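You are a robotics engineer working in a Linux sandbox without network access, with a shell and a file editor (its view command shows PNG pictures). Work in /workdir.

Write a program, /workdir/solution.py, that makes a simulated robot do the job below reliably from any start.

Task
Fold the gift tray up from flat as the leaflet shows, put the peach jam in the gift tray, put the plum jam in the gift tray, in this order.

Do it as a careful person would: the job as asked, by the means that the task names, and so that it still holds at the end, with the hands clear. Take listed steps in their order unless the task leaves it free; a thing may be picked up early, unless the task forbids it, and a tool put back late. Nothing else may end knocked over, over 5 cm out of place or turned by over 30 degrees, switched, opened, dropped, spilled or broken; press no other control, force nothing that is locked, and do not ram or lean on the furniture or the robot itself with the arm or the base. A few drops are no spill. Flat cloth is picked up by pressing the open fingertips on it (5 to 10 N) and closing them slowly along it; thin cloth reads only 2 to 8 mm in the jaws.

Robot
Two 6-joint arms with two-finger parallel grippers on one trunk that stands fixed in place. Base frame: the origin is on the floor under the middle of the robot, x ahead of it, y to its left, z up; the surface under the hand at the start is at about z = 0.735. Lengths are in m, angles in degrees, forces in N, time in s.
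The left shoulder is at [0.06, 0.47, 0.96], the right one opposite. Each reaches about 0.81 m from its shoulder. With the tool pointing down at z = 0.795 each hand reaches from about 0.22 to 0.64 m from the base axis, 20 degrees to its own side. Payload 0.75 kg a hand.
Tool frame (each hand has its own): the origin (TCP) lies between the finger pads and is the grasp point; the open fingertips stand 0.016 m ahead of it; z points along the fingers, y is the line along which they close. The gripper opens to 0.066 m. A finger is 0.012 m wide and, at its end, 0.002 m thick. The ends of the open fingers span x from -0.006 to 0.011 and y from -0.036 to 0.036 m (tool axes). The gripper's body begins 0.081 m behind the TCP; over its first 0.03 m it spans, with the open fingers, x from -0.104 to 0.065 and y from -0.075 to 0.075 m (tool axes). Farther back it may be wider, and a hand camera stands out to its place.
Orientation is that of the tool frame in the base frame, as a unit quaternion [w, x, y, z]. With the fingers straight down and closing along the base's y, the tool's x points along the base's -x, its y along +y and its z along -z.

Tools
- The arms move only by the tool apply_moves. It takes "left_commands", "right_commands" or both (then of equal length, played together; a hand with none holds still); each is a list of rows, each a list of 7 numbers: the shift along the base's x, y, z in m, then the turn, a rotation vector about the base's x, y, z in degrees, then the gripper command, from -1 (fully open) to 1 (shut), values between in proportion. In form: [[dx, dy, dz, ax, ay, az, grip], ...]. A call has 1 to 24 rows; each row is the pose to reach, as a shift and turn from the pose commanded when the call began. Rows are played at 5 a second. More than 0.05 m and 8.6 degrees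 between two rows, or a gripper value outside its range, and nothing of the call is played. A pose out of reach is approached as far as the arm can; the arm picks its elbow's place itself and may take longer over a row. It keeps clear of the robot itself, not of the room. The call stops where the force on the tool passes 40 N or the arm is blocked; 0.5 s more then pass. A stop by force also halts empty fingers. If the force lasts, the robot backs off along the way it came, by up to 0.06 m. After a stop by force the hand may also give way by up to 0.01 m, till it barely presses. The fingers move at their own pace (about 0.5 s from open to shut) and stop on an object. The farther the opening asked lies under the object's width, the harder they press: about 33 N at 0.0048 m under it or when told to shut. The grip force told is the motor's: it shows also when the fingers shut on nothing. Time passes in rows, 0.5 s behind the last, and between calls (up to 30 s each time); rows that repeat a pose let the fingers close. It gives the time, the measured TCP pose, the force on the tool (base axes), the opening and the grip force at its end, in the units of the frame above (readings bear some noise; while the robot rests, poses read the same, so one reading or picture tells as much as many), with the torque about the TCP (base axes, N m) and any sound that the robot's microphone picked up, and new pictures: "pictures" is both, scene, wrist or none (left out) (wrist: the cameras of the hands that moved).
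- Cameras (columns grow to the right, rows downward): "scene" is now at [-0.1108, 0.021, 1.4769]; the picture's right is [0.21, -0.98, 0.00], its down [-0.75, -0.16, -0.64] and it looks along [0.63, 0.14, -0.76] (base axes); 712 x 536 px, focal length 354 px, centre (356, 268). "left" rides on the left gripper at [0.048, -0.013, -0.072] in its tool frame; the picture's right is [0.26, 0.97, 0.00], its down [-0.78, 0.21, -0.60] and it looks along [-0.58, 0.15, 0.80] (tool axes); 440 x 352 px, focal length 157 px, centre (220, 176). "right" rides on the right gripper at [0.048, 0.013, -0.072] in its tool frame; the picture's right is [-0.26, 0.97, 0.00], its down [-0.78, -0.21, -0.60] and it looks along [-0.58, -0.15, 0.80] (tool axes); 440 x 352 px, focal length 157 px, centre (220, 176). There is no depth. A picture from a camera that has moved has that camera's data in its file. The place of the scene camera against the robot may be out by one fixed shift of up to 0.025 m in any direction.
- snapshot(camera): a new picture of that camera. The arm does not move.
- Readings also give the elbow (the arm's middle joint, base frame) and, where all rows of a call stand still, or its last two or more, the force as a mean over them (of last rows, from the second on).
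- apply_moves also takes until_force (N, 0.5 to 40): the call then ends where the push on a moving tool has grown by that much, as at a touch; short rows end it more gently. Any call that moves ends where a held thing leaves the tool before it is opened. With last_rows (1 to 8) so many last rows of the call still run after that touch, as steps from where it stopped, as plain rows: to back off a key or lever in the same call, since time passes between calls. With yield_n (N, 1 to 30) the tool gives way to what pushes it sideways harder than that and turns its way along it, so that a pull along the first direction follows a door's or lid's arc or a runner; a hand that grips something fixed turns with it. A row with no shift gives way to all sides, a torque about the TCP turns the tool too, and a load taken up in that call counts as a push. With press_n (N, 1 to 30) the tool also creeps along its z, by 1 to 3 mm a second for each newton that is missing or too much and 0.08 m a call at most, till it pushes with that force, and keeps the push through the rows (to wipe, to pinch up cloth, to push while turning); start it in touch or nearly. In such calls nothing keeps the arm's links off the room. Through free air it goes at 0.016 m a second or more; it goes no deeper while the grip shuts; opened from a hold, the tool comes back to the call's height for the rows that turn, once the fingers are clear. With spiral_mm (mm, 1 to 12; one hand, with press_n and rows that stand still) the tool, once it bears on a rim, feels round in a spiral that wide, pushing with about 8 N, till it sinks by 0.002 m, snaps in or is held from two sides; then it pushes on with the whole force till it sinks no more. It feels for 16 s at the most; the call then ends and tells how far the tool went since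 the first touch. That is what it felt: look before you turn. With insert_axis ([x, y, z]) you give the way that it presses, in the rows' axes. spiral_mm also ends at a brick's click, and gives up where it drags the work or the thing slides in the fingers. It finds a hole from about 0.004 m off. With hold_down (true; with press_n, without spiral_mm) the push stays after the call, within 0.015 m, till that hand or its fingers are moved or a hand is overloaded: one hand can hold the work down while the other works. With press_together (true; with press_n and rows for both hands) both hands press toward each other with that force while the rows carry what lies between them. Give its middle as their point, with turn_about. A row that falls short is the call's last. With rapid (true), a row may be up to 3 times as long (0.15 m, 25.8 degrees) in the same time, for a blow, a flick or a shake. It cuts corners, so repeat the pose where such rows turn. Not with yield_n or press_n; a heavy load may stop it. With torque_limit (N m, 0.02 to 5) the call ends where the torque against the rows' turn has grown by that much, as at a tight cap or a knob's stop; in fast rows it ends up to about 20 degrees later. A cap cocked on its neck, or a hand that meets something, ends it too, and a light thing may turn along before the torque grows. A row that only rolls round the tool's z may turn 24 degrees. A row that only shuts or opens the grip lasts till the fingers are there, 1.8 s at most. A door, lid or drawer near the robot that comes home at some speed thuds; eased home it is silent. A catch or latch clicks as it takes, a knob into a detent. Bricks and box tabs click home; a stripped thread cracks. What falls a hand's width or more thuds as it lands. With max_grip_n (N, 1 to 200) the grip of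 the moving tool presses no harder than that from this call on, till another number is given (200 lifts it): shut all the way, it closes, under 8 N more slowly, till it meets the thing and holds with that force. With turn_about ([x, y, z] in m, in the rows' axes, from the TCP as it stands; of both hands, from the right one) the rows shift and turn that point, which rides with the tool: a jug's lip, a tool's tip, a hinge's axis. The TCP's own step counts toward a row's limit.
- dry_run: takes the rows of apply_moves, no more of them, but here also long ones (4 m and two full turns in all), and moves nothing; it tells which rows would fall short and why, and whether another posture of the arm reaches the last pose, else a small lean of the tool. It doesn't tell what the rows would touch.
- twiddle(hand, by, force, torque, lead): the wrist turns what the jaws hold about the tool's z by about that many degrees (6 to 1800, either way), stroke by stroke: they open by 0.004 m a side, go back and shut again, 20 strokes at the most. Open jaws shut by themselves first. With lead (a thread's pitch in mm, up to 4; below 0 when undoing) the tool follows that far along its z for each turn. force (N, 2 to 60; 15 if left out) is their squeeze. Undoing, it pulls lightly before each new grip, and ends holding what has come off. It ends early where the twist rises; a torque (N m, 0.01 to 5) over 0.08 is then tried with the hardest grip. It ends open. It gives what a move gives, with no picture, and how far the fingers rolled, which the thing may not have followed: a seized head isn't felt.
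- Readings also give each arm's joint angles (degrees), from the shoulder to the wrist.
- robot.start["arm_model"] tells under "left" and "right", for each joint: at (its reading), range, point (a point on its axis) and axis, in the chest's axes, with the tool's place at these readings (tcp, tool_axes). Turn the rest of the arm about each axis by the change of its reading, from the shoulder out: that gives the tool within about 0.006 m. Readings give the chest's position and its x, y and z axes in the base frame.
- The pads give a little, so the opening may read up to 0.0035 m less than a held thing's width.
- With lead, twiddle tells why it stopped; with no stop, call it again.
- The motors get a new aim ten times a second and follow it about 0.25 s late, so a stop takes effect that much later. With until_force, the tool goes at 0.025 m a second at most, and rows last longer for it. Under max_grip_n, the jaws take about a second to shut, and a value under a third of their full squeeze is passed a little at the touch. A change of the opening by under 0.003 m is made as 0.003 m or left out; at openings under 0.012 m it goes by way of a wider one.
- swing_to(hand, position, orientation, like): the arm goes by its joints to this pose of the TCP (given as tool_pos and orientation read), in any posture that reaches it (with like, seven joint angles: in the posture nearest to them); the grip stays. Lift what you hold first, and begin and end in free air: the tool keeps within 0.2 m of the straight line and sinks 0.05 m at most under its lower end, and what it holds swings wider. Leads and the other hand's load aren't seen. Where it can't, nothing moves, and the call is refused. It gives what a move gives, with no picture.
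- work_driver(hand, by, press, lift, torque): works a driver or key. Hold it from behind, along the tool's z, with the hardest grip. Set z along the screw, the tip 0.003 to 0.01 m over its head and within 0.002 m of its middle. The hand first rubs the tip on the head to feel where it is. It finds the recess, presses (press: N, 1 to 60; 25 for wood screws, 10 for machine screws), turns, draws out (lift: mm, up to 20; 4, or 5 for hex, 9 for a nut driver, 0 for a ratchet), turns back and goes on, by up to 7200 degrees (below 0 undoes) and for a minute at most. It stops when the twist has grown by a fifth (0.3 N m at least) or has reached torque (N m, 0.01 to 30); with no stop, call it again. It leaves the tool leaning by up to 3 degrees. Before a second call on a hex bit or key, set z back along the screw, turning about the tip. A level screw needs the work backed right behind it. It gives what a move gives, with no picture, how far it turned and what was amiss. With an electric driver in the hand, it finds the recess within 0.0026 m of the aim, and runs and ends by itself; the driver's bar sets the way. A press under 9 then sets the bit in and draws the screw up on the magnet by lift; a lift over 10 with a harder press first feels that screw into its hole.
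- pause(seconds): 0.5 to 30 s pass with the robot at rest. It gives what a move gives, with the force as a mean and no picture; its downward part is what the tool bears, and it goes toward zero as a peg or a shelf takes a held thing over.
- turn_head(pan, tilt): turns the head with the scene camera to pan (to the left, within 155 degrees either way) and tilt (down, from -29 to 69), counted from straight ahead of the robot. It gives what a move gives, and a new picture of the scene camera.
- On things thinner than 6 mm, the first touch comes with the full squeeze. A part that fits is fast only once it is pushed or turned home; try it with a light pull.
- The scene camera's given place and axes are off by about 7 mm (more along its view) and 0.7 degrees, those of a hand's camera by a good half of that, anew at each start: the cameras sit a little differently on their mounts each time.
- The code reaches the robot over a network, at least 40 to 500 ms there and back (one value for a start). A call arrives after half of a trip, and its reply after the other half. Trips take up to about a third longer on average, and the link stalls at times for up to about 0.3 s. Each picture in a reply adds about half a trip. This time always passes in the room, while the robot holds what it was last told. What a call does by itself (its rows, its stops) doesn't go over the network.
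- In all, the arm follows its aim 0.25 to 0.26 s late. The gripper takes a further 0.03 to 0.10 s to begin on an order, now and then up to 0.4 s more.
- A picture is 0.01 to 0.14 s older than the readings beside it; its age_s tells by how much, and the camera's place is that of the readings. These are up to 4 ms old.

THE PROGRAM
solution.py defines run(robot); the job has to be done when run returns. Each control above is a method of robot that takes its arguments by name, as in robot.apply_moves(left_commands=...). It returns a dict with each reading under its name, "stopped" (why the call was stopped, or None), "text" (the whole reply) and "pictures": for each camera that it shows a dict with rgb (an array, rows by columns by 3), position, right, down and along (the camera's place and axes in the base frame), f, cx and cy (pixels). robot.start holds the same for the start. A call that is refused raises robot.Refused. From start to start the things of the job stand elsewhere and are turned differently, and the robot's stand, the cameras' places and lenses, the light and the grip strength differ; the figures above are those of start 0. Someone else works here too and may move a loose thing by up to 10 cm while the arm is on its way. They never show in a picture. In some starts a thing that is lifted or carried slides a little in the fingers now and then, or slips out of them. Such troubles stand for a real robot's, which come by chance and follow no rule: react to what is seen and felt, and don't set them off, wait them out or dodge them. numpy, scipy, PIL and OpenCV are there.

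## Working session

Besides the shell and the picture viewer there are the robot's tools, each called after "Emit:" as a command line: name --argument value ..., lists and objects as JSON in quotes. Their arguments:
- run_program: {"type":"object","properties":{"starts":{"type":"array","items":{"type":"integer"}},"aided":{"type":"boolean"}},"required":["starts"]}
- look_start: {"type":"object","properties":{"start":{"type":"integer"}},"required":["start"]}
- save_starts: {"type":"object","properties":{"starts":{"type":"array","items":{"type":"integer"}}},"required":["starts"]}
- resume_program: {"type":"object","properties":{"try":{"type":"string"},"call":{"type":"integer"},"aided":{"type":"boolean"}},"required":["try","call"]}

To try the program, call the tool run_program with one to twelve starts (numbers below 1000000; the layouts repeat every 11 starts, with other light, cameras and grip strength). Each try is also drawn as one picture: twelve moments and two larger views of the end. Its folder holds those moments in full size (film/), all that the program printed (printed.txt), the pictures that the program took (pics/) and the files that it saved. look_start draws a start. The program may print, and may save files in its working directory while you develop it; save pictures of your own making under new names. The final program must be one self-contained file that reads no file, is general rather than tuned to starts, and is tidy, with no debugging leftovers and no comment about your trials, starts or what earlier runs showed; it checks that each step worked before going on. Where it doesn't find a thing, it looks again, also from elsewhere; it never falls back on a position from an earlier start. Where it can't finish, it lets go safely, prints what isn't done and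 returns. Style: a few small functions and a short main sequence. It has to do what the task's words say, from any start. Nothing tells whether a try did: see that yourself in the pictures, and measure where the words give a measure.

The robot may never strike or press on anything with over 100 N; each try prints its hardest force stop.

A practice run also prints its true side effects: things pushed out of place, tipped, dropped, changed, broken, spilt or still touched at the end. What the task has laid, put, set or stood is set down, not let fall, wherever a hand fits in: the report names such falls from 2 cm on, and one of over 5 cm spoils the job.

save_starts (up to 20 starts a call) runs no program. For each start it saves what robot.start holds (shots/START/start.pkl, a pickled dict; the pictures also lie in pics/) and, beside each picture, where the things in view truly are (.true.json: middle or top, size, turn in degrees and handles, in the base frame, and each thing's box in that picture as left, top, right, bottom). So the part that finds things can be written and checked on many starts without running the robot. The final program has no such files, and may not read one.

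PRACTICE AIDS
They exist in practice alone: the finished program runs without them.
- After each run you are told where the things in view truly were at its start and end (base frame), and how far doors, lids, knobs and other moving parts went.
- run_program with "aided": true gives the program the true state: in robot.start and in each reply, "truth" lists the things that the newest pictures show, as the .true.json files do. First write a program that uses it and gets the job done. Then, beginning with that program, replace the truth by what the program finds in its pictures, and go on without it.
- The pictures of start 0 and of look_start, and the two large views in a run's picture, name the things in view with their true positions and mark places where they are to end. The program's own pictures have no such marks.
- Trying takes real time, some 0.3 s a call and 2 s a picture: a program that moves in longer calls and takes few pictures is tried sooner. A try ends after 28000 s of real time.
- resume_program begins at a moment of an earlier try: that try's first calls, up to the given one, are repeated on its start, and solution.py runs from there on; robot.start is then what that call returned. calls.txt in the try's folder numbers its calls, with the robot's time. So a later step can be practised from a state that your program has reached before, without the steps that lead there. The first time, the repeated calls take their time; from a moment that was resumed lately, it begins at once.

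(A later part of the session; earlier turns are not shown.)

```bash
cd /workdir; cat src/d_fold.py
```

```text
# ---------------------------------------------------------------- folding

# Where the tray is to lie for each long wall and for the ends, within the arms' reach and clear of the jars;
# then how far off that it may be.
WALL_POSES = {-1: ((0.42, -0.058, 0), (0.022, 0.032, 9)), 1: ((0.405, -0.093, 0), (0.02, 0.018, 9))}
ENDS_POSE, ENDS_RANGE = (0.345, -0.1, -90), ((0.345, -0.075, -90), (0.017, 0.045, 8))
ROLL_Y = -0.05    # where either hand can lean in over an end


class Side:
    """The side of the tray that faces an arm. Places are (outward, ahead, up) in mm from the tray's middle."""

    def __init__(self, arm, shift=0):
        x, y, yaw = arm.cell.belief.mean[POSE]
        self.middle, self.yaw, self.sign = vec(x, y, TABLE) + shift, wrap(yaw, 90), arm.sign
        self.out = heading(self.yaw + 90 * self.sign)

    def place(self, out, ahead, up):
        return self.middle + (out * self.out + ahead * heading(self.yaw) + up * UP) / 1000

    def hand(self, out, ahead, up, jaws, look, tilt, toward=90):
        """The camera faces `look` and the fingers tilt `toward`, both in degrees from ahead round to this side."""
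        axes = hand_axes(self.yaw + self.sign * look, self.yaw + self.sign * toward, tilt)
        return Aim(self.place(out, ahead, up), axes, jaws)

    def outer(self, out, ahead, up, lean, jaws):
        """The hand leans outward and closes across the side; its outer fingertip is at the place."""
        c, s = cos_sin(lean)
        return self.hand(out - c * jaws / 2, ahead, up + s * jaws / 2, jaws, 0, -lean)

    def inner(self, out, ahead, up, lean, jaws):
        """The same for the inner fingertip."""
        return self.outer(out, ahead, up, lean, -jaws).opened(jaws)

    def over_wall(self, ahead, up, jaws):
        """The other hand, set to grip a long wall while this side's end is folded."""
        return self.hand(-30, ahead, up, jaws, -90, 20)


def approach(cell, *aims):
    """Bring the hands to where a step begins, and see from there that it is still the right step."""
    step, place = next_step(cell), cell.belief.mean[:2].copy()
    for arm, aim in aims:
        arm.travel(aim)
    cell.look(*(arm for arm, _ in aims))
    if next_step(cell) != step or norm(cell.belief.mean[:2] - place) > 0.03:
        raise Trouble("the tray has changed")


def shove_blank(cell, goal):
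    """Turn and push the flat blank by two fingertips in opposite notches of its outline, or by the one in reach."""
    state = cell.belief.mean
    state[2] = wrap(state[2], 180)
    sense = 1 if state[2] < 0 else -1

    def pin(arm, pose, gap, up, jaws=SHUT):
        notch = (54 + gap) * heading(pose[2] + 90) - sense * (142 + gap) * heading(pose[2])
        tip = vec(*pose[:2], TABLE) + (arm.sign * notch + up * UP) / 1000
        outward, tilt = bearing(tip - arm.shoulder), np.interp(arm.distance(tip), (0.47, 0.67), (0, 40))
        return Aim(tip, hand_axes(outward, outward, tilt), jaws)

    arms = [arm for arm in cell.arms if arm.distance(pin(arm, state[POSE], 16, 0).tip) < 0.715]
    cell.park(*(arm for arm in cell.arms if arm not in arms))
    approach(cell, *((arm, pin(arm, state[POSE], 16, 80, OPEN)) for arm in arms))
    start = cell.belief.mean[POSE]
    end = goal + np.r_[np.clip(goal[:2] - start[:2], -0.007, 0.007), 5 * sense]
    poses = np.linspace(start, end, int(max(abs(end - start) / (0.006, 0.006, 2))) + 2)[1:]
    cell.belief.expect(POSE, goal, (0.012, 0.012, 6))
    cell.play({arm: [pin(arm, start, 16, up) for up in (80, 80, 20, 5)] for arm in arms})
    cell.play({arm: [pin(arm, start, 16, 5)] * 4 + [pin(arm, pose, 9, 5) for pose in poses] for arm in arms}, press_n=2)
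    cell.play({arm: [pin(arm, end, 14, 25), pin(arm, end, 16, 85)] for arm in arms})
    cell.look(*arms)


def carry_tray(cell, goal):
    """Lift the tray a little by a standing wall, and set it down in another pose."""
    state = cell.belief.mean
    side = -1 if state[WALL[-1]] > STANDING else 1
    arm, middle = cell.right if side < 0 else cell.left, vec(*state[:2], TABLE)
    tilt = np.interp(arm.distance(middle), (0.59, 0.66), (0, 35)) * cos_sin(state[2] - bearing(middle - arm.shoulder))[0]
    flip = 180 * (state[2] < -105)

    def grip(pose, up):
        tip = vec(*pose[:2], TABLE) + (57 * side * heading(pose[2] + 90) + up * UP) / 1000
        return Aim(tip, hand_axes(pose[2] + flip, pose[2], tilt), SHUT)

    cell.park(cell.other(arm))
    approach(cell, (arm, grip(state[POSE], 90).opened(40)))
    start = cell.belief.mean[POSE]
    way = goal - start
    poses = [start + way * (t ** 3, t ** 3, t) + vec(0.02 * np.sin(np.pi * t), 0, 0)
             for t in np.linspace(0, 1, int(max(abs(way) / (0.02, 0.02, 5))) + 2)]
    grip_wall(arm, grip(start, 25), side * heading(start[2] + 90))
    cell.belief.expect([*POSE, WALL[side]], [*goal, 89], (0.01, 0.01, 4, 4))
    arm.move(*(grip(pose, 40) for pose in poses), grip(goal, 25), carrying=True)
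    release_wall(arm)
    cell.look(arm)


def pry_wall(cell, arm):
    """Press a fingertip against a lying wall's edge and draw it up by friction, as far as it will follow."""
    holder, side, crease = cell.other(arm), Side(arm), WALL[arm.sign]
    lean, grip = (12, 10) if cell.belief.mean[crease] < 3 else (20, 8)
    inward, down = -1.5 * grip * side.out, -6 * UP
    cell.belief.expect(crease, 15, 8, WALL_GUESSES)
    arm.fly(*(side.outer(116, -15, up, lean, 60) for up in (50, 25)), max_grip_n=200)
    arm.fly(side.outer(116, -15, 10, lean, 60))
    touch = side.outer(116, -15, 2, lean, 60)
    arm.move(touch, touch.leaning(6), step=0.008)
    holder.brace(9 * side.out - 22 * UP)
    arm.move(arm.aim.opened(SHUT), max_grip_n=4)
    jaws = arm.width()

    def edge(angle):
        c, s = cos_sin(angle)
        return side.outer(56.5 + 53.5 * c, -15, 2 + 53.5 * s, lean, jaws).opened(SHUT).pushing(inward)

    arm.move(*[edge(0).leaning(0).pushing(inward + down)] * 2, max_grip_n=grip)
    for first, last in (3, 22), (22, 26), (26, 32), (32, 55), (55, 55):
        arm.move(*map(edge, np.linspace(first, last, 10)))
        if arm.width() < 2:
            break
    arm.move(*(arm.aim.by(side.out * out + UP * up).opened(OPEN) for out, up in ((0.004, 0), (0.02, 0), (0.04, 0.01))), max_grip_n=200)
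    arm.fly(side.outer(135, -15, 65, 20, 60))
    holder.move(holder.aim.leaning(12))


def overfold_wall(cell, arm, last):
    """Fold a wall far past upright and press it down there, so that it springs back to stand."""
    side, crease = Side(arm), WALL[arm.sign]
    first = cell.belief.mean[crease]
    c, s = cos_sin(first)

    def finger(out, up):
        return side.outer(56.5 + out, 25, up, 38, SHUT)

    def behind(angle):
        c, s = cos_sin(angle)
        return finger(44.5 * c + 4 * s, 1.5 + 44.5 * s - 4 * c)

    cell.belief.expect(crease, 88, 6, WALL_GUESSES)
    cell.belief.expect([EAR[end, arm.sign] for end in END], -22, 12)
    arm.fly(finger(53.5 * c + 22, 53.5 * s + 32), finger(53.5 * c + 22, 53.5 * s + 12),
            finger(53.5 * c + 14, max(4, min(53.5 * s - 16, 42 * s))))
    arm.move(*map(behind, np.linspace(first + 15, 140, int((140 - first) / 6))),
             *(behind(angle).pushing(-15 * UP) for angle in (144, last)), step=0.012)
    cell.wait(6)
    arm.move(*map(behind, np.linspace(last, 70, 9)), finger(45, 50), finger(60, 80), step=0.012)
    arm.fly(side.outer(135, -15, 85, 20, 60))


def grip_wall(arm, grip, outward):
    """Take a long wall, which may lean outward, between the jaws; that sets it upright."""
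    around = grip.by(0.005 * outward).opened(40)
    arm.fly(around.raised(65), around)
    arm.move(grip.opened(40), grip, max_grip_n=25)
    if arm.width() < 0.8:
        raise Trouble("a long wall was missed")


def release_wall(arm):
    free = arm.aim._replace(push=0 * UP)
    arm.move(free, free.opened(34), free.opened(34), max_grip_n=200)
    arm.move(arm.aim.raised(65))


def floor_pin(side):
    return side.hand(-8, -15, 4.5, SHUT, -70, 24, 68)


def pin_floor(holder, side):
    press = floor_pin(side)
    holder.fly(press.raised(85), press.raised(22))
    holder.move(press, press.leaning(0), press.leaning(12), press.leaning(12))


def scoop_wall(cell, arm):
    """Lift the blank by its standing wall, lay the other wall's edge on a slanted finger, and sweep that wall up."""
    holder, side = cell.other(arm), Side(arm)
    grip_wall(holder, side.hand(-57, 0, 25, SHUT, 0, 0), -side.out)
    cell.belief.loosen(POSE, (0.004, 0.004, 2))
    cell.belief.expect([WALL[arm.sign], WALL[-arm.sign]], (30, 77), 6)
    cell.belief.expect(WALL[arm.sign], 30, 6, WALL_GUESSES)
    holder.move(holder.aim.raised(12), side.hand(-62, 0, 65, SHUT, 0, 16), carrying=True)
    arm.fly(*(side.outer(122, 25, up, 40, 60) for up in (70, 30, 5)))
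    arm.move(side.outer(92, 25, 5, 40, 60), step=0.01)
    holder.move(side.hand(-59, 0, 26, SHUT, 0, 8), step=0.008, carrying=True)
    release_wall(holder)
    pin_floor(holder, side)
    arm.move(*(side.outer(out, 25, up, lean, 60) for out, up, lean in ((88, 18, 35), (80, 30, 30), (66, 40, 25))), step=0.005)
    cell.wait(1)
    arm.move(side.outer(86, 25, 31, 30, 60), side.outer(120, 25, 35, 30, 60), side.outer(135, 25, 65, 20, 60))
    cell.look(arm)


def fold_wall(cell, arm):
    holder, crease, side = cell.other(arm), WALL[arm.sign], Side(arm)
    scoop = cell.belief.mean[crease] < PRIED and cell.belief.mean[WALL[-arm.sign]] > STANDING
    approach(cell, (arm, side.outer(125, -15, 75, 12, 60)),
             (holder, side.hand(-62, 0, 90, 40, 0, 0) if scoop else floor_pin(side).raised(85)))
    if scoop:
        scoop_wall(cell, arm)
    else:
        pin_floor(holder, Side(arm))
        for _ in range(5):
            if cell.belief.mean[crease] < PRIED:
                pry_wall(cell, arm)
                cell.look(arm)
    if cell.belief.mean[crease] < PRIED:
        raise Trouble("a long wall stays down")
    for last in 155, 156, 158:
        overfold_wall(cell, arm, last)
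        cell.look(arm)
        if cell.belief.mean[crease] > UPRIGHT:
            break
    cell.creased.add(arm.sign)
    holder.move(holder.aim.leaning(0), holder.aim.raised(85))


def fold_ear(cell, arm, side, wall):
    """Swing an ear far in with the shut fingers and hold it there, so that it springs back to lie across the end."""

    def behind(angle, gap=7, up=25):
        c, s = cos_sin(angle)
        return side.outer(90 + 40 * c + gap * s, wall * (56.5 - 40 * s + gap * c), up, 20, SHUT)

    cell.belief.doubt(EAR[-arm.sign, wall], EAR_GUESSES)
    cell.belief.loosen(WALL[wall], 5)
    arm.fly(behind(-40, 26, 75), behind(-40, 26, 30))
    arm.move(*map(behind, np.linspace(-35, 140, 20)))
    cell.belief.expect(EAR[-arm.sign, wall], 80, 4, EAR_GUESSES)
    cell.wait(4)
    arm.move(*map(behind, np.linspace(140, 75, 5)), behind(65), behind(65, up=75))


def fold_ears(cell, arm):
    """Fold in the ears of one end, while the other hand's open fingers hold the floor down and the walls apart."""
    holder = cell.other(arm)

    def prop(up, jaws):
        return Side(arm).hand(-12, 0, up, jaws, -90, 22)

    approach(cell, (arm, Side(arm).outer(150, -98, 85, 20, SHUT)), (holder, prop(90, 40)))
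    side, press = Side(arm), prop(4.5, OPEN)
    holder.fly(prop(90, 40), prop(20, 40))
    holder.move(*[press.raised(8)] * 3, press, press.leaning(0), press.leaning(10), press.leaning(10))
    for wall in -1, 1:
        if cell.belief.mean[EAR[-arm.sign, wall]] < STANDING:
            fold_ear(cell, arm, side, wall)
    holder.move(press.leaning(0), *[press.raised(6)] * 2, *[press.raised(6).opened(30)] * 3, press.raised(85).opened(30))
    cell.belief.loosen(POSE, (0.005, 0.005, 2))
    cell.look(*cell.arms)


def slide_tray(cell, holder, y):
    """Slide the held tray sideways, and hold it down there."""
    shift, held = vec(0, y - cell.belief.mean[1], 0), holder.aim
    if norm(shift) > 0.012:
        cell.belief.expect(1, y, 0.003)
        holder.move(held.leaning(0), held.raised(3), held.raised(3).by(shift), held.by(shift), carrying=True)
    holder.move(holder.aim.leaning(0), holder.aim.leaning(14))


def raise_flap(cell, arm):
    """Lift the tray, slip a finger under the flat end flap, and sweep it up over the ears."""
    holder, side = cell.other(arm), Side(arm)
    held = holder.aim.raised(0)

    def finger(out, up, lean=32, jaws=OPEN):
        return side.outer(out, -12, up, lean, jaws)

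    def under(angle):
        (c, s), radius = cos_sin(angle), np.interp(angle, (0, 30, 90), (102, 94, 86))
        return finger(94 + radius * c, radius * s, np.interp(angle, (30, 90), (32, 24)))

    cell.belief.expect(END[-arm.sign], FLAP_RAISED, 6, FLAP_GUESSES)
    holder.move(held.raised(30 if closed(cell, arm.sign) else 40), carrying=True)
    arm.fly(finger(222, 70), finger(222, 30), finger(220, 11))
    arm.move(finger(195, 11))
    holder.move(held, held.leaning(14), carrying=True)
    arm.move(*map(under, np.arange(8, 93, 7)), step=0.014)
    cell.wait(2)
    arm.move(finger(80, 85, 26, 58), finger(66, 79, 28, 52), step=0.005)
    cell.wait(2)
    arm.move(finger(100, 85, 24, 60), finger(145, 90, 20), finger(165, 128, 20))


def roll_flap(cell, arm):
    """Push the raised flap up, over and down into the tray, then pinch it against the outer wall."""
    side, creases = Side(arm), END[-arm.sign]
    reach, height = np.array(cos_sin(np.cumsum(cell.belief.mean[creases]))) @ (53.2, 6.7, 51) + (93.2, 1.5)
    level = 82 if cell.belief.mean[creases[2]] < 25 else 70
    cell.belief.expect(creases, FLAP_LOCKED, 4, FLAP_GUESSES)
    arm.fly(*(side.inner(max(reach, 135) + 14, 0, up, 35, 60) for up in (max(height + 15, 95), level - 2)))
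    over = ((112, level, 35, 60, 0), (88, level, 35, 60, 0), (68, min(level, 77), 35, 60, 0),
            (55, 66, 34, 58, 2), (49, 53, 30, 56, 4), (50, 41, 24, 51, 5),
            (56, 30, 17, 43, 5), (60, 22, 6, 40, 4), (64, 13, -6, 37, 3))
    arm.move(*(side.inner(out, 0, up, lean, jaws).pushing(-force * UP) for out, up, lean, jaws, force in over), step=0.012)
    arm.move(*(side.outer(103.5, 0, 17, -12, jaws).pushing(-3 * UP) for jaws in (36, 36, 32, 28, 24, 21, 18, 17)))


def seat_tabs(cell, arm, pinch):
    """Squeeze the doubled end wall to bring the tabs over their slots, then stroke it downward in a lighter pinch."""
    side = Side(arm)
    arm.move(side.hand(90, 0, max(20, 1000 * (arm.aim.tip[2] - TABLE)), 18, 0, 3), side.hand(90, 0, 26, 18, 0, 0))
    arm.move(*[arm.aim.opened(SHUT)] * 3, max_grip_n=18)
    arm.move(*[arm.aim] * 2, max_grip_n=pinch)
    arm.move(*(side.hand(90, 0, up, SHUT, 0, 0).leaning(1.3 * pinch) for up in (24, 20, 20, 16, 16, 12, 12)))
    arm.move(*[arm.aim.raised(0).opened(24)] * 2, max_grip_n=200)


def press_ridge(arm):
    top = Side(arm).hand(88, 0, 56, SHUT, 90, 0)
    arm.fly(arm.aim.raised(65), top.raised(23), top.raised(8))
    arm.move(top, top.leaning(0), *[top.leaning(14)] * 3, top.leaning(0), top.raised(25))


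def fold_end(cell, arm):
    holder, end = cell.other(arm), -arm.sign
    if cell.belief.mean[END[end][0]] < RAISED:
        for wall in WALL:
            cell.belief.doubt(EAR[end, wall], EAR_GUESSES)
    approach(cell, (arm, Side(arm).outer(222, -12, 75, 32, OPEN)), (holder, Side(arm).over_wall(-62, 90, 40)))
    side, clicks = Side(arm), cell.clicks
    for wall in (-1,) if closed(cell, end) or closed(cell, -end) else (1, -1):
        grip_wall(holder, side.over_wall(56.5 * wall, 25, SHUT), wall * heading(side.yaw))
        cell.belief.expect(WALL[wall], 89, 3)
        if wall > 0:
            release_wall(holder)
    if cell.belief.mean[END[end][0]] < RAISED:
        if arm is cell.left:
            slide_tray(cell, holder, ENDS_POSE[1])
        raise_flap(cell, arm)
    arm.fly(Side(arm, vec(0, ROLL_Y - cell.belief.mean[1], 0)).inner(170, 0, 115, 35, 60))
    slide_tray(cell, holder, ROLL_Y)
    cell.look(arm)
    if cell.belief.mean[END[end][0]] < RAISED:
        raise Trouble("an end flap stays down")
    if closed(cell, end):
        arm.fly(Side(arm).hand(90, 0, 85, 30, 0, 0), Side(arm).hand(90, 0, 26, 30, 0, 0))
    else:
        roll_flap(cell, arm)
    try:
        for pinch in 6, 9:
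            if cell.clicks == clicks:
                seat_tabs(cell, arm, pinch)
        press_ridge(arm)
    finally:
        cell.tries[end] = cell.tries[end] - 1 if cell.clicks == clicks else 0
    arm.fly(Side(arm).outer(170, -12, 90, 25, 40))
    release_wall(holder)
    cell.look(*cell.arms)


def closed(cell, end):
    outer, top, inner = cell.belief.mean[END[end]]
    return outer > 78 and top + inner > 150


def next_step(cell):
    """What the leaflet asks for next, and with which arm or to which pose; None once the tray is folded."""
    state = cell.belief.mean

    def near(pose, tolerance):
        return cell.setbacks < 3 and (abs(state[POSE] - pose) < tolerance).all()

    for arm in cell.right, cell.left:
        if state[WALL[arm.sign]] < STANDING or arm.sign not in cell.creased:
            if near(*WALL_POSES[arm.sign]):
                return fold_wall, arm
            return carry_tray if max(state[WALL[1]], state[WALL[-1]]) > STANDING else shove_blank, WALL_POSES[arm.sign][0]
    if not near(*ENDS_RANGE):
        return carry_tray, ENDS_POSE
    steps = [(fold_ears, arm) for arm in (cell.right, cell.left)
             if not closed(cell, -arm.sign) and min(state[EAR[-arm.sign, wall]] for wall in WALL) < STANDING]
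    steps += [(fold_end, arm) for arm in (cell.left, cell.right)
              if not closed(cell, -arm.sign) or cell.tries[-arm.sign] > 0]
    return steps[0] if steps else None


def fold_tray(cell):
    cell.find_tray()
    for _ in range(20):
        if not (step := next_step(cell)):
            return
        cell.setbacks += 1
        step[0](cell, *step[1:])
        cell.setbacks = 0
    raise Trouble("the tray does not come together")
```

```bash
cd /workdir; cat src/e_jar.py src/f_main.py src/z_dev.py; cat sum.sh v.sh tr.sh
```

```text
# ---------------------------------------------------------------- the jars

JAR_RADIUS, JAR_HEIGHT, BOARD = 0.025, 0.071, 0.012
GRIP_DEPTH = 0.032                     # how far under the lid's top the fingertips go
JAMS = "peach", "plum"
PACKING_POSE = 0.35, -0.03, -90


def jar_maps(view):
    """Where a picture shows gold lid, either jam, white label or nothing clear, judged against the table's colour."""
    logs = np.log(cv2.GaussianBlur(view["rgb"].astype("f4"), (0, 0), 0.7) + 6)
    places = back_project(view, pixel_grid(view), TABLE)
    wood = (abs(places[..., :2] - (0.45, 0.05)) < (0.22, 0.35)).all(-1) & (view["vote"] < 0)
    if wood.sum() < 200:
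        raise Trouble("the table is not in view")
    red, green, blue = np.moveaxis(logs - np.median(logs[wood], 0), 2, 0)
    warm, yellow = red - green, green - blue
    glare = logs[..., 1] > max(np.percentile(logs[..., 1], 99.8) - 0.03, np.log(222))
    lid = (0.35 * yellow - warm > 0.095) & (warm < 0.02) & (yellow > -0.2) & (green > -1.5)
    lid |= glare & (logs @ (1, -1, 0) < 0.05) & (logs @ (0, 1, -1) > 0.09)
    lid |= ndimage.binary_propagation(ndimage.binary_opening(lid, iterations=2), mask=glare)
    return dict(lid=lid, peach=(warm > 0.02) & (warm < 0.65) & (yellow > 0.22) & (green > -1.3) & ~lid,
                plum=(warm > 0.03) & (np.minimum(warm, 0.6) + yellow < -0.12) & (green < -0.6),
                label=(warm < -0.08) & (yellow < -0.2) & (green > -0.6), unclear=(red < -1.3) | glare)


def jar_mask(view, top, upper, lower, radius=JAR_RADIUS):
    """The pixels of a standing jar between two depths under its top."""
    ring = np.array([top + radius * heading(angle) for angle in range(0, 360, 15)])
    points, mask = np.r_[ring - upper * UP, ring - lower * UP], np.zeros(view["vote"].shape, "u1")
    if ((points - view["position"]) @ view["along"]).min() > 0.01:
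        cv2.fillConvexPoly(mask, cv2.convexHull(np.round(project(view, points) * 16).astype("i4")), 1, shift=4)
    return mask.view(bool)


def spot_jar(view, kind, rises=(BOARD / 2,)):
    """The middle of the lid of that standing jar in a picture, or None; it stands one of `rises` over the table."""
    maps = jar_maps(view)
    lid_vote = np.where(maps["lid"], 1, np.where(maps["unclear"], 0, -1))
    body_vote = np.where(maps[kind] | maps["label"], 1, np.where(maps["unclear"] | maps["lid"], 0, -1))

    def parts(top):
        return jar_mask(view, top, 0, 0), jar_mask(view, top, 0.012, 0.05) & ~jar_mask(view, top, 0, 0.012)

    def score(top):
        lid, body = parts(top)
        return lid_vote[lid].sum() + 0.5 * body_vote[body].sum()

    labels, count = ndimage.label(ndimage.binary_opening(maps["lid"]))
    found = []
    for middle in ndimage.center_of_mass(labels > 0, labels, range(1, count + 1)):
        tops = [back_project(view, np.array(middle[::-1]), TABLE + rise + JAR_HEIGHT) for rise in rises]
        lid = parts(tops[0])[0]
        if (abs(tops[0][:2] - (0.47, 0.05)) < (0.28, 0.45)).all() and maps["lid"][lid].sum() > 0.3 * lid.sum() > 0:
            top = max((climb(score, top, vec(0.004, 0.004, 0)) for top in tops), key=score)
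            lid, body = parts(top)
            own, other = (maps[name][body].sum() for name in sorted(JAMS, key=kind.__ne__))
            if maps["lid"][lid].mean() > 0.42 and own > max(other, 0.07 * body.sum()):
                found.append((maps["lid"][lid].mean() + own / body.sum(), *top))
    return np.array(max(found)[1:]) if found else None


def jar_aim(arm, top, tilt, above=0, jaws=OPEN):
    """The fingers round a jar, tilted away from the shoulder to reach far."""
    outward = bearing(top - arm.shoulder)
    return Aim(top + 0.004 * heading(outward) - GRIP_DEPTH * UP, hand_axes(outward, outward, tilt), jaws).raised(above)


def note_jars(cell, arm=None):
    view = corrected(cell.view(arm), cell.belief.mean)
    cell.jars.update({kind: top for kind in JAMS if (top := spot_jar(view, kind)) is not None})


def find_jar(cell, kind):
    """Look for a jar with the scene camera, and failing that with the hand's camera from above."""
    cell.park(*cell.arms)
    cell.jars.pop(kind, None)
    for pose in HEAD_POSES:
        if kind not in cell.jars:
            cell.turn_head(pose)
            note_jars(cell)
    for place in (0.45, 0.3), (0.4, 0.1), (0.55, 0.2), (0.35, -0.05):
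        if kind not in cell.jars:
            cell.left.travel(jar_aim(cell.left, vec(*place, TABLE + 0.23), 20))
            note_jars(cell, cell.left)
    if kind not in cell.jars:
        raise Trouble(f"the {kind} jam is not to be seen")
    cell.find_tray()
    return cell.jars[kind]


def on_tray(cell, top):
    """How far along and across the tray a jar stands, in mm."""
    x, y, yaw = cell.belief.mean[POSE]
    return 1000 * ((top - vec(x, y, 0)) @ turned(UP * yaw))[:2]


def in_tray(cell, top):
    return (abs(on_tray(cell, top)) < (70, 40)).all()


def free_spot(cell, kind):
    """Where a jar's top is to be: at the tray's far end from the hand, or else clear of the jar that is in it."""
    x, y, yaw = cell.belief.mean[POSE]
    along = 38
    for other, top in cell.jars.items():
        if other != kind and in_tray(cell, top):
            taken = on_tray(cell, top)[0]
            along = np.copysign(np.clip(66 - abs(taken), 38, 56), -taken)
    return vec(x, y, TABLE + CARD + JAR_HEIGHT) + along / 1000 * heading(yaw)


def holds_jar(arm):
    return arm.aim.jaws == SHUT and arm.width() > 35


def pick_jar(cell, kind, top):
    """Look at a jar from close by and grip it; the result is the hand's tilt."""
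    arm = cell.left
    for _ in range(4):
        tilt = np.interp(max(arm.distance(top), arm.distance(free_spot(cell, kind))), (0.63, 0.72), (20, 42))
        arm.travel(jar_aim(arm, top, tilt, 65).by(-0.02 * heading(bearing(top - arm.shoulder))))
        before, top = top, spot_jar(corrected(cell.view(arm), cell.belief.mean), kind, (0, BOARD / 2, BOARD))
        if top is None:
            raise Trouble(f"the {kind} jam is gone")
        if norm(top - before) < 0.015:
            break
    arm.fly(jar_aim(arm, top, tilt, 50), jar_aim(arm, top, tilt))
    arm.move(*[arm.aim.opened(SHUT)] * 3, max_grip_n=200)
    if not holds_jar(arm):
        raise Trouble(f"the {kind} jam was missed")
    return tilt


def set_down(arm, aim):
    """Lower the held jar straight down till it bears, and let go of it if that is where it should stand."""
    arm.move(aim.raised(80), carrying=True)
    arm.move(*[arm.aim] * 40, press_n=3, insert_axis=[0, 0, -1], carrying=True)
    if arm.row_here(SHUT).aim.tip[2] > aim.tip[2] + 0.035:
        arm.start_over()
        raise Trouble("something is in the jar's way")
    free = arm.aim.opened(64)
    arm.move(*[free] * 3)
    arm.move(free.raised(20), free.raised(70))


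def put_back(arm, grip):
    """Set a jar that is still in the hand down where it was taken from."""
    for _ in range(3):
        if holds_jar(arm):
            with suppress(Trouble):
                arm.travel(grip.raised(80), height=0.135, carrying=True)
                set_down(arm, grip)


def pack_jar(cell, kind):
    arm = cell.left
    top = find_jar(cell, kind)
    if in_tray(cell, top):
        return
    if arm.distance(free_spot(cell, kind)) > 0.67:
        carry_tray(cell, PACKING_POSE)
        cell.park(cell.right)
    tilt, grip = pick_jar(cell, kind, top), arm.aim
    try:
        arm.travel(jar_aim(arm, free_spot(cell, kind), tilt, 80, SHUT), height=0.135, carrying=True)
        cell.jars[kind] = arm.aim.tip + GRIP_DEPTH * UP
        cell.look(arm)
        set_down(arm, jar_aim(arm, free_spot(cell, kind), tilt, 0, SHUT))
    finally:
        put_back(arm, grip)
    if not in_tray(cell, find_jar(cell, kind)):
        raise Trouble(f"the {kind} jam is not in the tray")

# ---------------------------------------------------------------- the job

def attempt(cell, task, *arguments):
    """Do a task, beginning anew with the hands clear after any trouble."""
    for _ in range(15):
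        try:
            task(cell, *arguments)
            return True
        except Trouble as trouble:
            print("Beginning anew:", trouble)
            with suppress(Trouble):
                cell.let_go()
    return False


def run(robot):
    cell = Cell(robot)
    for arm in cell.arms:
        arm.swing(arm.row_for(arm.parked(), arm.row._replace(joints=arm.posture(arm.parked()))))
    job = [("fold the gift tray", fold_tray),
           ("put the peach jam in the tray", pack_jar, "peach"),
           ("put the plum jam in the tray", pack_jar, "plum")]
    while job and attempt(cell, *job[0][1:]):
        job.pop(0)
    with suppress(Trouble):
        cell.park(*cell.arms)
    print("Not done: " + "; ".join(step[0] for step in job) if job else "All done.")


# ======================= DEV ONLY =======================
import pickle as _pk, time as _time, sys as _sys
from PIL import Image as _Im
np.set_printoptions(precision=3, suppress=True, linewidth=200)
_N = [0]; _T = {}; _OFF = [np.zeros(3)]
_NAMES = ['back wall','front wall','right back ear','right front ear','left back ear','left front ear','right outer wall','right wall top','right inner wall','left outer wall','left wall top','left inner wall']
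_SHORT = 'w+ w- e++ e+- e-+ e-- o+ t+ i+ o- t- i-'.split()
def _log(*a):
    with open('dbg.txt', 'a') as f: print(*a, file=f)
def _truth(cell):
    g = _T.get('gift tray')
    if not g: return None
    yaw = g['yaw']; a = np.array([_T.get('gift tray ' + n, {}).get('now', 0) for n in _NAMES], float)
    if abs(wrap(yaw - cell.belief.mean[2])) > 90: a = a[[1,0,5,4,3,2,9,10,11,6,7,8]]; yaw += 180
    return np.r_[g['centre'][:2], cell.belief.mean[2] + wrap(yaw - cell.belief.mean[2]), a]
def _fmt(s):
    if s is None: return ''
    return '(%.0f %.0f %.0f) ' % (s[0]*1000, s[1]*1000, s[2]) + ' '.join('%s%.0f' % (n + ':', a) for n, a in zip(_SHORT, s[3:15]) if abs(a) > 1.5)
def _dump(cell):
    d = {k: v for k, v in cell.__dict__.items() if k not in ('robot', 'now', 'left', 'right', 'arms', 'belief')}
    arms = [dict({k: v for k, v in a.__dict__.items() if k not in ('cell', 'chain', 'row')}, row=(tuple(a.row.aim),) + tuple(a.row[1:]), chain=a.chain.__dict__) for a in cell.arms]
    _pk.dump((d, cell.belief.__dict__, arms, _T), open('state%03d.pkl' % _N[0], 'wb'))
def _load(robot, path):
    d, b, arms, T = _pk.load(open(path, 'rb')); _N[0] = int(path[-7:-4]); _T.update(T)
    cell = Cell.__new__(Cell); cell.__dict__.update(d); cell.robot, cell.now = robot, robot.start
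    cell.belief = Belief(); cell.belief.__dict__.update(b); out = []
    for a in arms:
        arm = Arm.__new__(Arm); arm.__dict__.update(a); arm.cell = cell; arm.chain = Chain.__new__(Chain); arm.chain.__dict__.update(a['chain'])
        arm.row = Row(Aim(*a['row'][0]), *a['row'][1:]); out.append(arm)
    cell.left, cell.right = cell.arms = tuple(out)
    return cell
_call0 = Cell.call; _HEARD = []
def _call(cell, name, **k):
    _dump(cell)
    try: r = _call0(cell, name, **k)
    except Trouble as t: _log('REFUSED', name, t); raise
    _N[0] += 1
    if _N[0] > 750: raise RuntimeError('call cap')
    for t in r.get('truth') or []: _T[t['name']] = t
    extra = [l[:160] for l in r['text'].split('\n') if name in ('apply_moves', 'swing_to', 'pause') and not l.startswith(('left_', 'right_', 'clock', 'chest', 'head pan', 'left joints', 'right joints', 'stops so far'))]
    if extra: _log('  #%d !!' % _N[0], *extra)
    return r
Cell.call = _call
_play0 = Cell.play
def _play(cell, aims, *a, **k):
    try: _play0(cell, aims, *a, **k)
    finally:
        f = _sys._getframe(1)
        while f.f_code.co_name in ('move', 'fly', 'travel', 'wrapped'): f = f.f_back
        m = cell.belief.mean; Y = turned(UP * m[2]).T
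        for arm in aims:
            tip = arm.aim_of(arm.read_joints() + arm.offsets, 0).tip
            _log('  #%d %s %s' % (_N[0], arm.name[0], f.f_code.co_name), np.round(1000 * Y @ (arm.aim.tip - vec(m[0], m[1], TABLE))).astype(int), 'd', np.round(1000 * Y @ (tip - arm.aim.tip)).astype(int),
                 'F%.0f' % norm(arm.read('wrist_force')), 'w%.1f' % arm.width(), ('hold %s' % np.round(Y @ cell.other(arm).read('wrist_force')).astype(int)) if len(aims) == 1 and cell.other(arm).aim.resting else '', '|', _fmt(_truth(cell)))
Cell.play = _play
def _overlay(view, est, name):
    cam = corrected(view, est); im = cv2.resize(view['rgb'], None, fx=2, fy=2, interpolation=cv2.INTER_CUBIC)
    for o, a, b, n, shape in panels(est):
        P = o + (shape[:, :1] * a + shape[:, 1:] * b) / 1000
        if ((P - cam['position']) @ cam['along']).min() > 0.012: cv2.polylines(im, [np.round(((project(cam, P) + .5) * 2 - .5) * 16).astype('i4')], True, (0, 255, 255), 1, cv2.LINE_AA, 4)
    _Im.fromarray(im).save(name, quality=85)
_fine0 = Belief.fine_fit; _CELL = []
def _fine(b, views, prior, est):
    t0 = _time.time(); mean, cov = _fine0(b, views, prior, est); cell = _CELL[0]
    _pk.dump((dict(b.__dict__), [{k: v for k, v in w.items() if k not in ('redness', 'ratio', 'lit', 'vote')} for w in views], _truth(cell)), open('look%03d.pkl' % _N[0], 'wb'))
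    _log(' LOOK #%d %s agr %.2f %.2f' % (_N[0], ''.join(v['name'][0] for v in views), *agreement(views, mean)), _fmt(mean), np.round(mean[18:21], 1), np.round(mean[24:27], 1))
    _log(' TRUE', _fmt(_truth(cell)))
    for v in views: _overlay(v, mean, 'o%03d_%s.jpg' % (_N[0], v['name']))
    return mean, cov
Belief.fine_fit = _fine
_init0 = Cell.__init__
def _init(cell, robot):
    _init0(cell, robot); _CELL[:] = [cell]
    for t in robot.start.get('truth') or []: _T[t['name']] = t
Cell.__init__ = _init
def _trace(name):
    f = globals()[name]
    def wrapped(*a, **k):
        _log('STEP #%d' % _N[0], name, *[x.name if isinstance(x, Arm) else x for x in a[1:] if isinstance(x, (Arm, str, int))])
        try: return f(*a, **k)
        except Trouble as t: _log('TROUBLE #%d' % _N[0], name, t); raise
    globals()[name] = wrapped
for _n in 'shove_blank carry_tray fold_wall fold_ears fold_end fold_tray pack_jar'.split():
    if _n in globals(): _trace(_n)
def _resume(robot, path):
    cell = _load(robot, path); _CELL[:] = [cell]; return cell
_spot0 = spot_jar
def spot_jar(view, kind, *rise):
    t = _spot0(view, kind, *rise); g = _T.get(kind + ' jam', {})
    _Im.fromarray(view['rgb']).save('j%03d_%s.png' % (_N[0], view['name']))
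    _pk.dump(({k: v for k, v in view.items() if k not in ('redness', 'ratio', 'lit', 'vote')}, kind, rise, dict(_T)), open('jar%03d_%s.pkl' % (_N[0], kind), 'wb'))
    _log(' JAR #%d' % _N[0], kind, view['name'], None if t is None else np.round(t * 1000).astype(int), 'true', g.get('centre'), 'tilt', g.get('tilt'))
    return t
#!/bin/bash
# sum.sh prefix: one line of key numbers per run
python3 - "$@" <<'PY'
import sys,glob,re
for p in sys.argv[1:]:
  for d in sorted(glob.glob('/workdir/runs/%s*'%p)):
    L=open(d+'/dbg.txt').read().split('\n'); out=[]
    def g(l,*k): return ' '.join((re.search(re.escape(x)+r':-?\d+',l) or [x+':0'])[0] for x in k)
    for i,l in enumerate(L):
        if re.search(r'overfold_wall \[ *25 +-?1[01]\d +80',l): out.append(g(l,'w-','e--') if ' r ' in l else g(l,'w+','e++'))
        if re.search(r'roll_flap \[ *-?82',l): out.append('roll '+g(l,'w+',*(('t-','i-') if ' l ' in l else ('t+','i+'))))
        if 'click' in l: out.append('CLICK@'+L[i+1].split()[2])
        if l.startswith('STEP') and re.search('shove|carry|ears',l): out.append(l.split()[2][:5].replace('fold_','ears'))
        if l.startswith('TROUBLE') and 'fold_tray' not in l: out.append('!!'+l.split()[1]+':'+next(x for x in L[i-1::-1] if re.match(r'  #\d+ [lr] ',x)).split()[2]+':'+' '.join(l.split()[3:10]))
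    print(d.split('/')[-1],'|'.join(out))
PY
#!/bin/bash
# v.sh [run prefix or ""] [grep]: the log of a run; without a pattern only steps, looks and events
d=$(ls -d /workdir/runs/${1}* | tail -1); echo $d; cd $d
sed -E 's/ +/ /g; s/\[ /[/g; s/ \]/]/g' dbg.txt | grep -E "${2:-STEP|LOOK|TRUE|TROUBLE|!!|REFUSED|JAR}" | cut -c1-${W:-170}; tail -1 calls.txt; tail -4 printed.txt | cut -c1-200
#!/bin/bash
# tr.sh run [lines before] [max]: what led up to each trouble
W=400 /workdir/v.sh $1 "." | sed -E 's/ \[[-0-9. ]+\] \[[-0-9. ]+\]$//; s/ \(the readings.*//; s/: the force on the tool passed its limit at//; s/ e\+\+:.*e--:[-0-9]+//' | grep -v -E "^ TRUE|TROUBLE #[0-9]+ fold_tray" | grep -B${2:-4} -m${3:-4} TROUBLE | cut -c1-140
```

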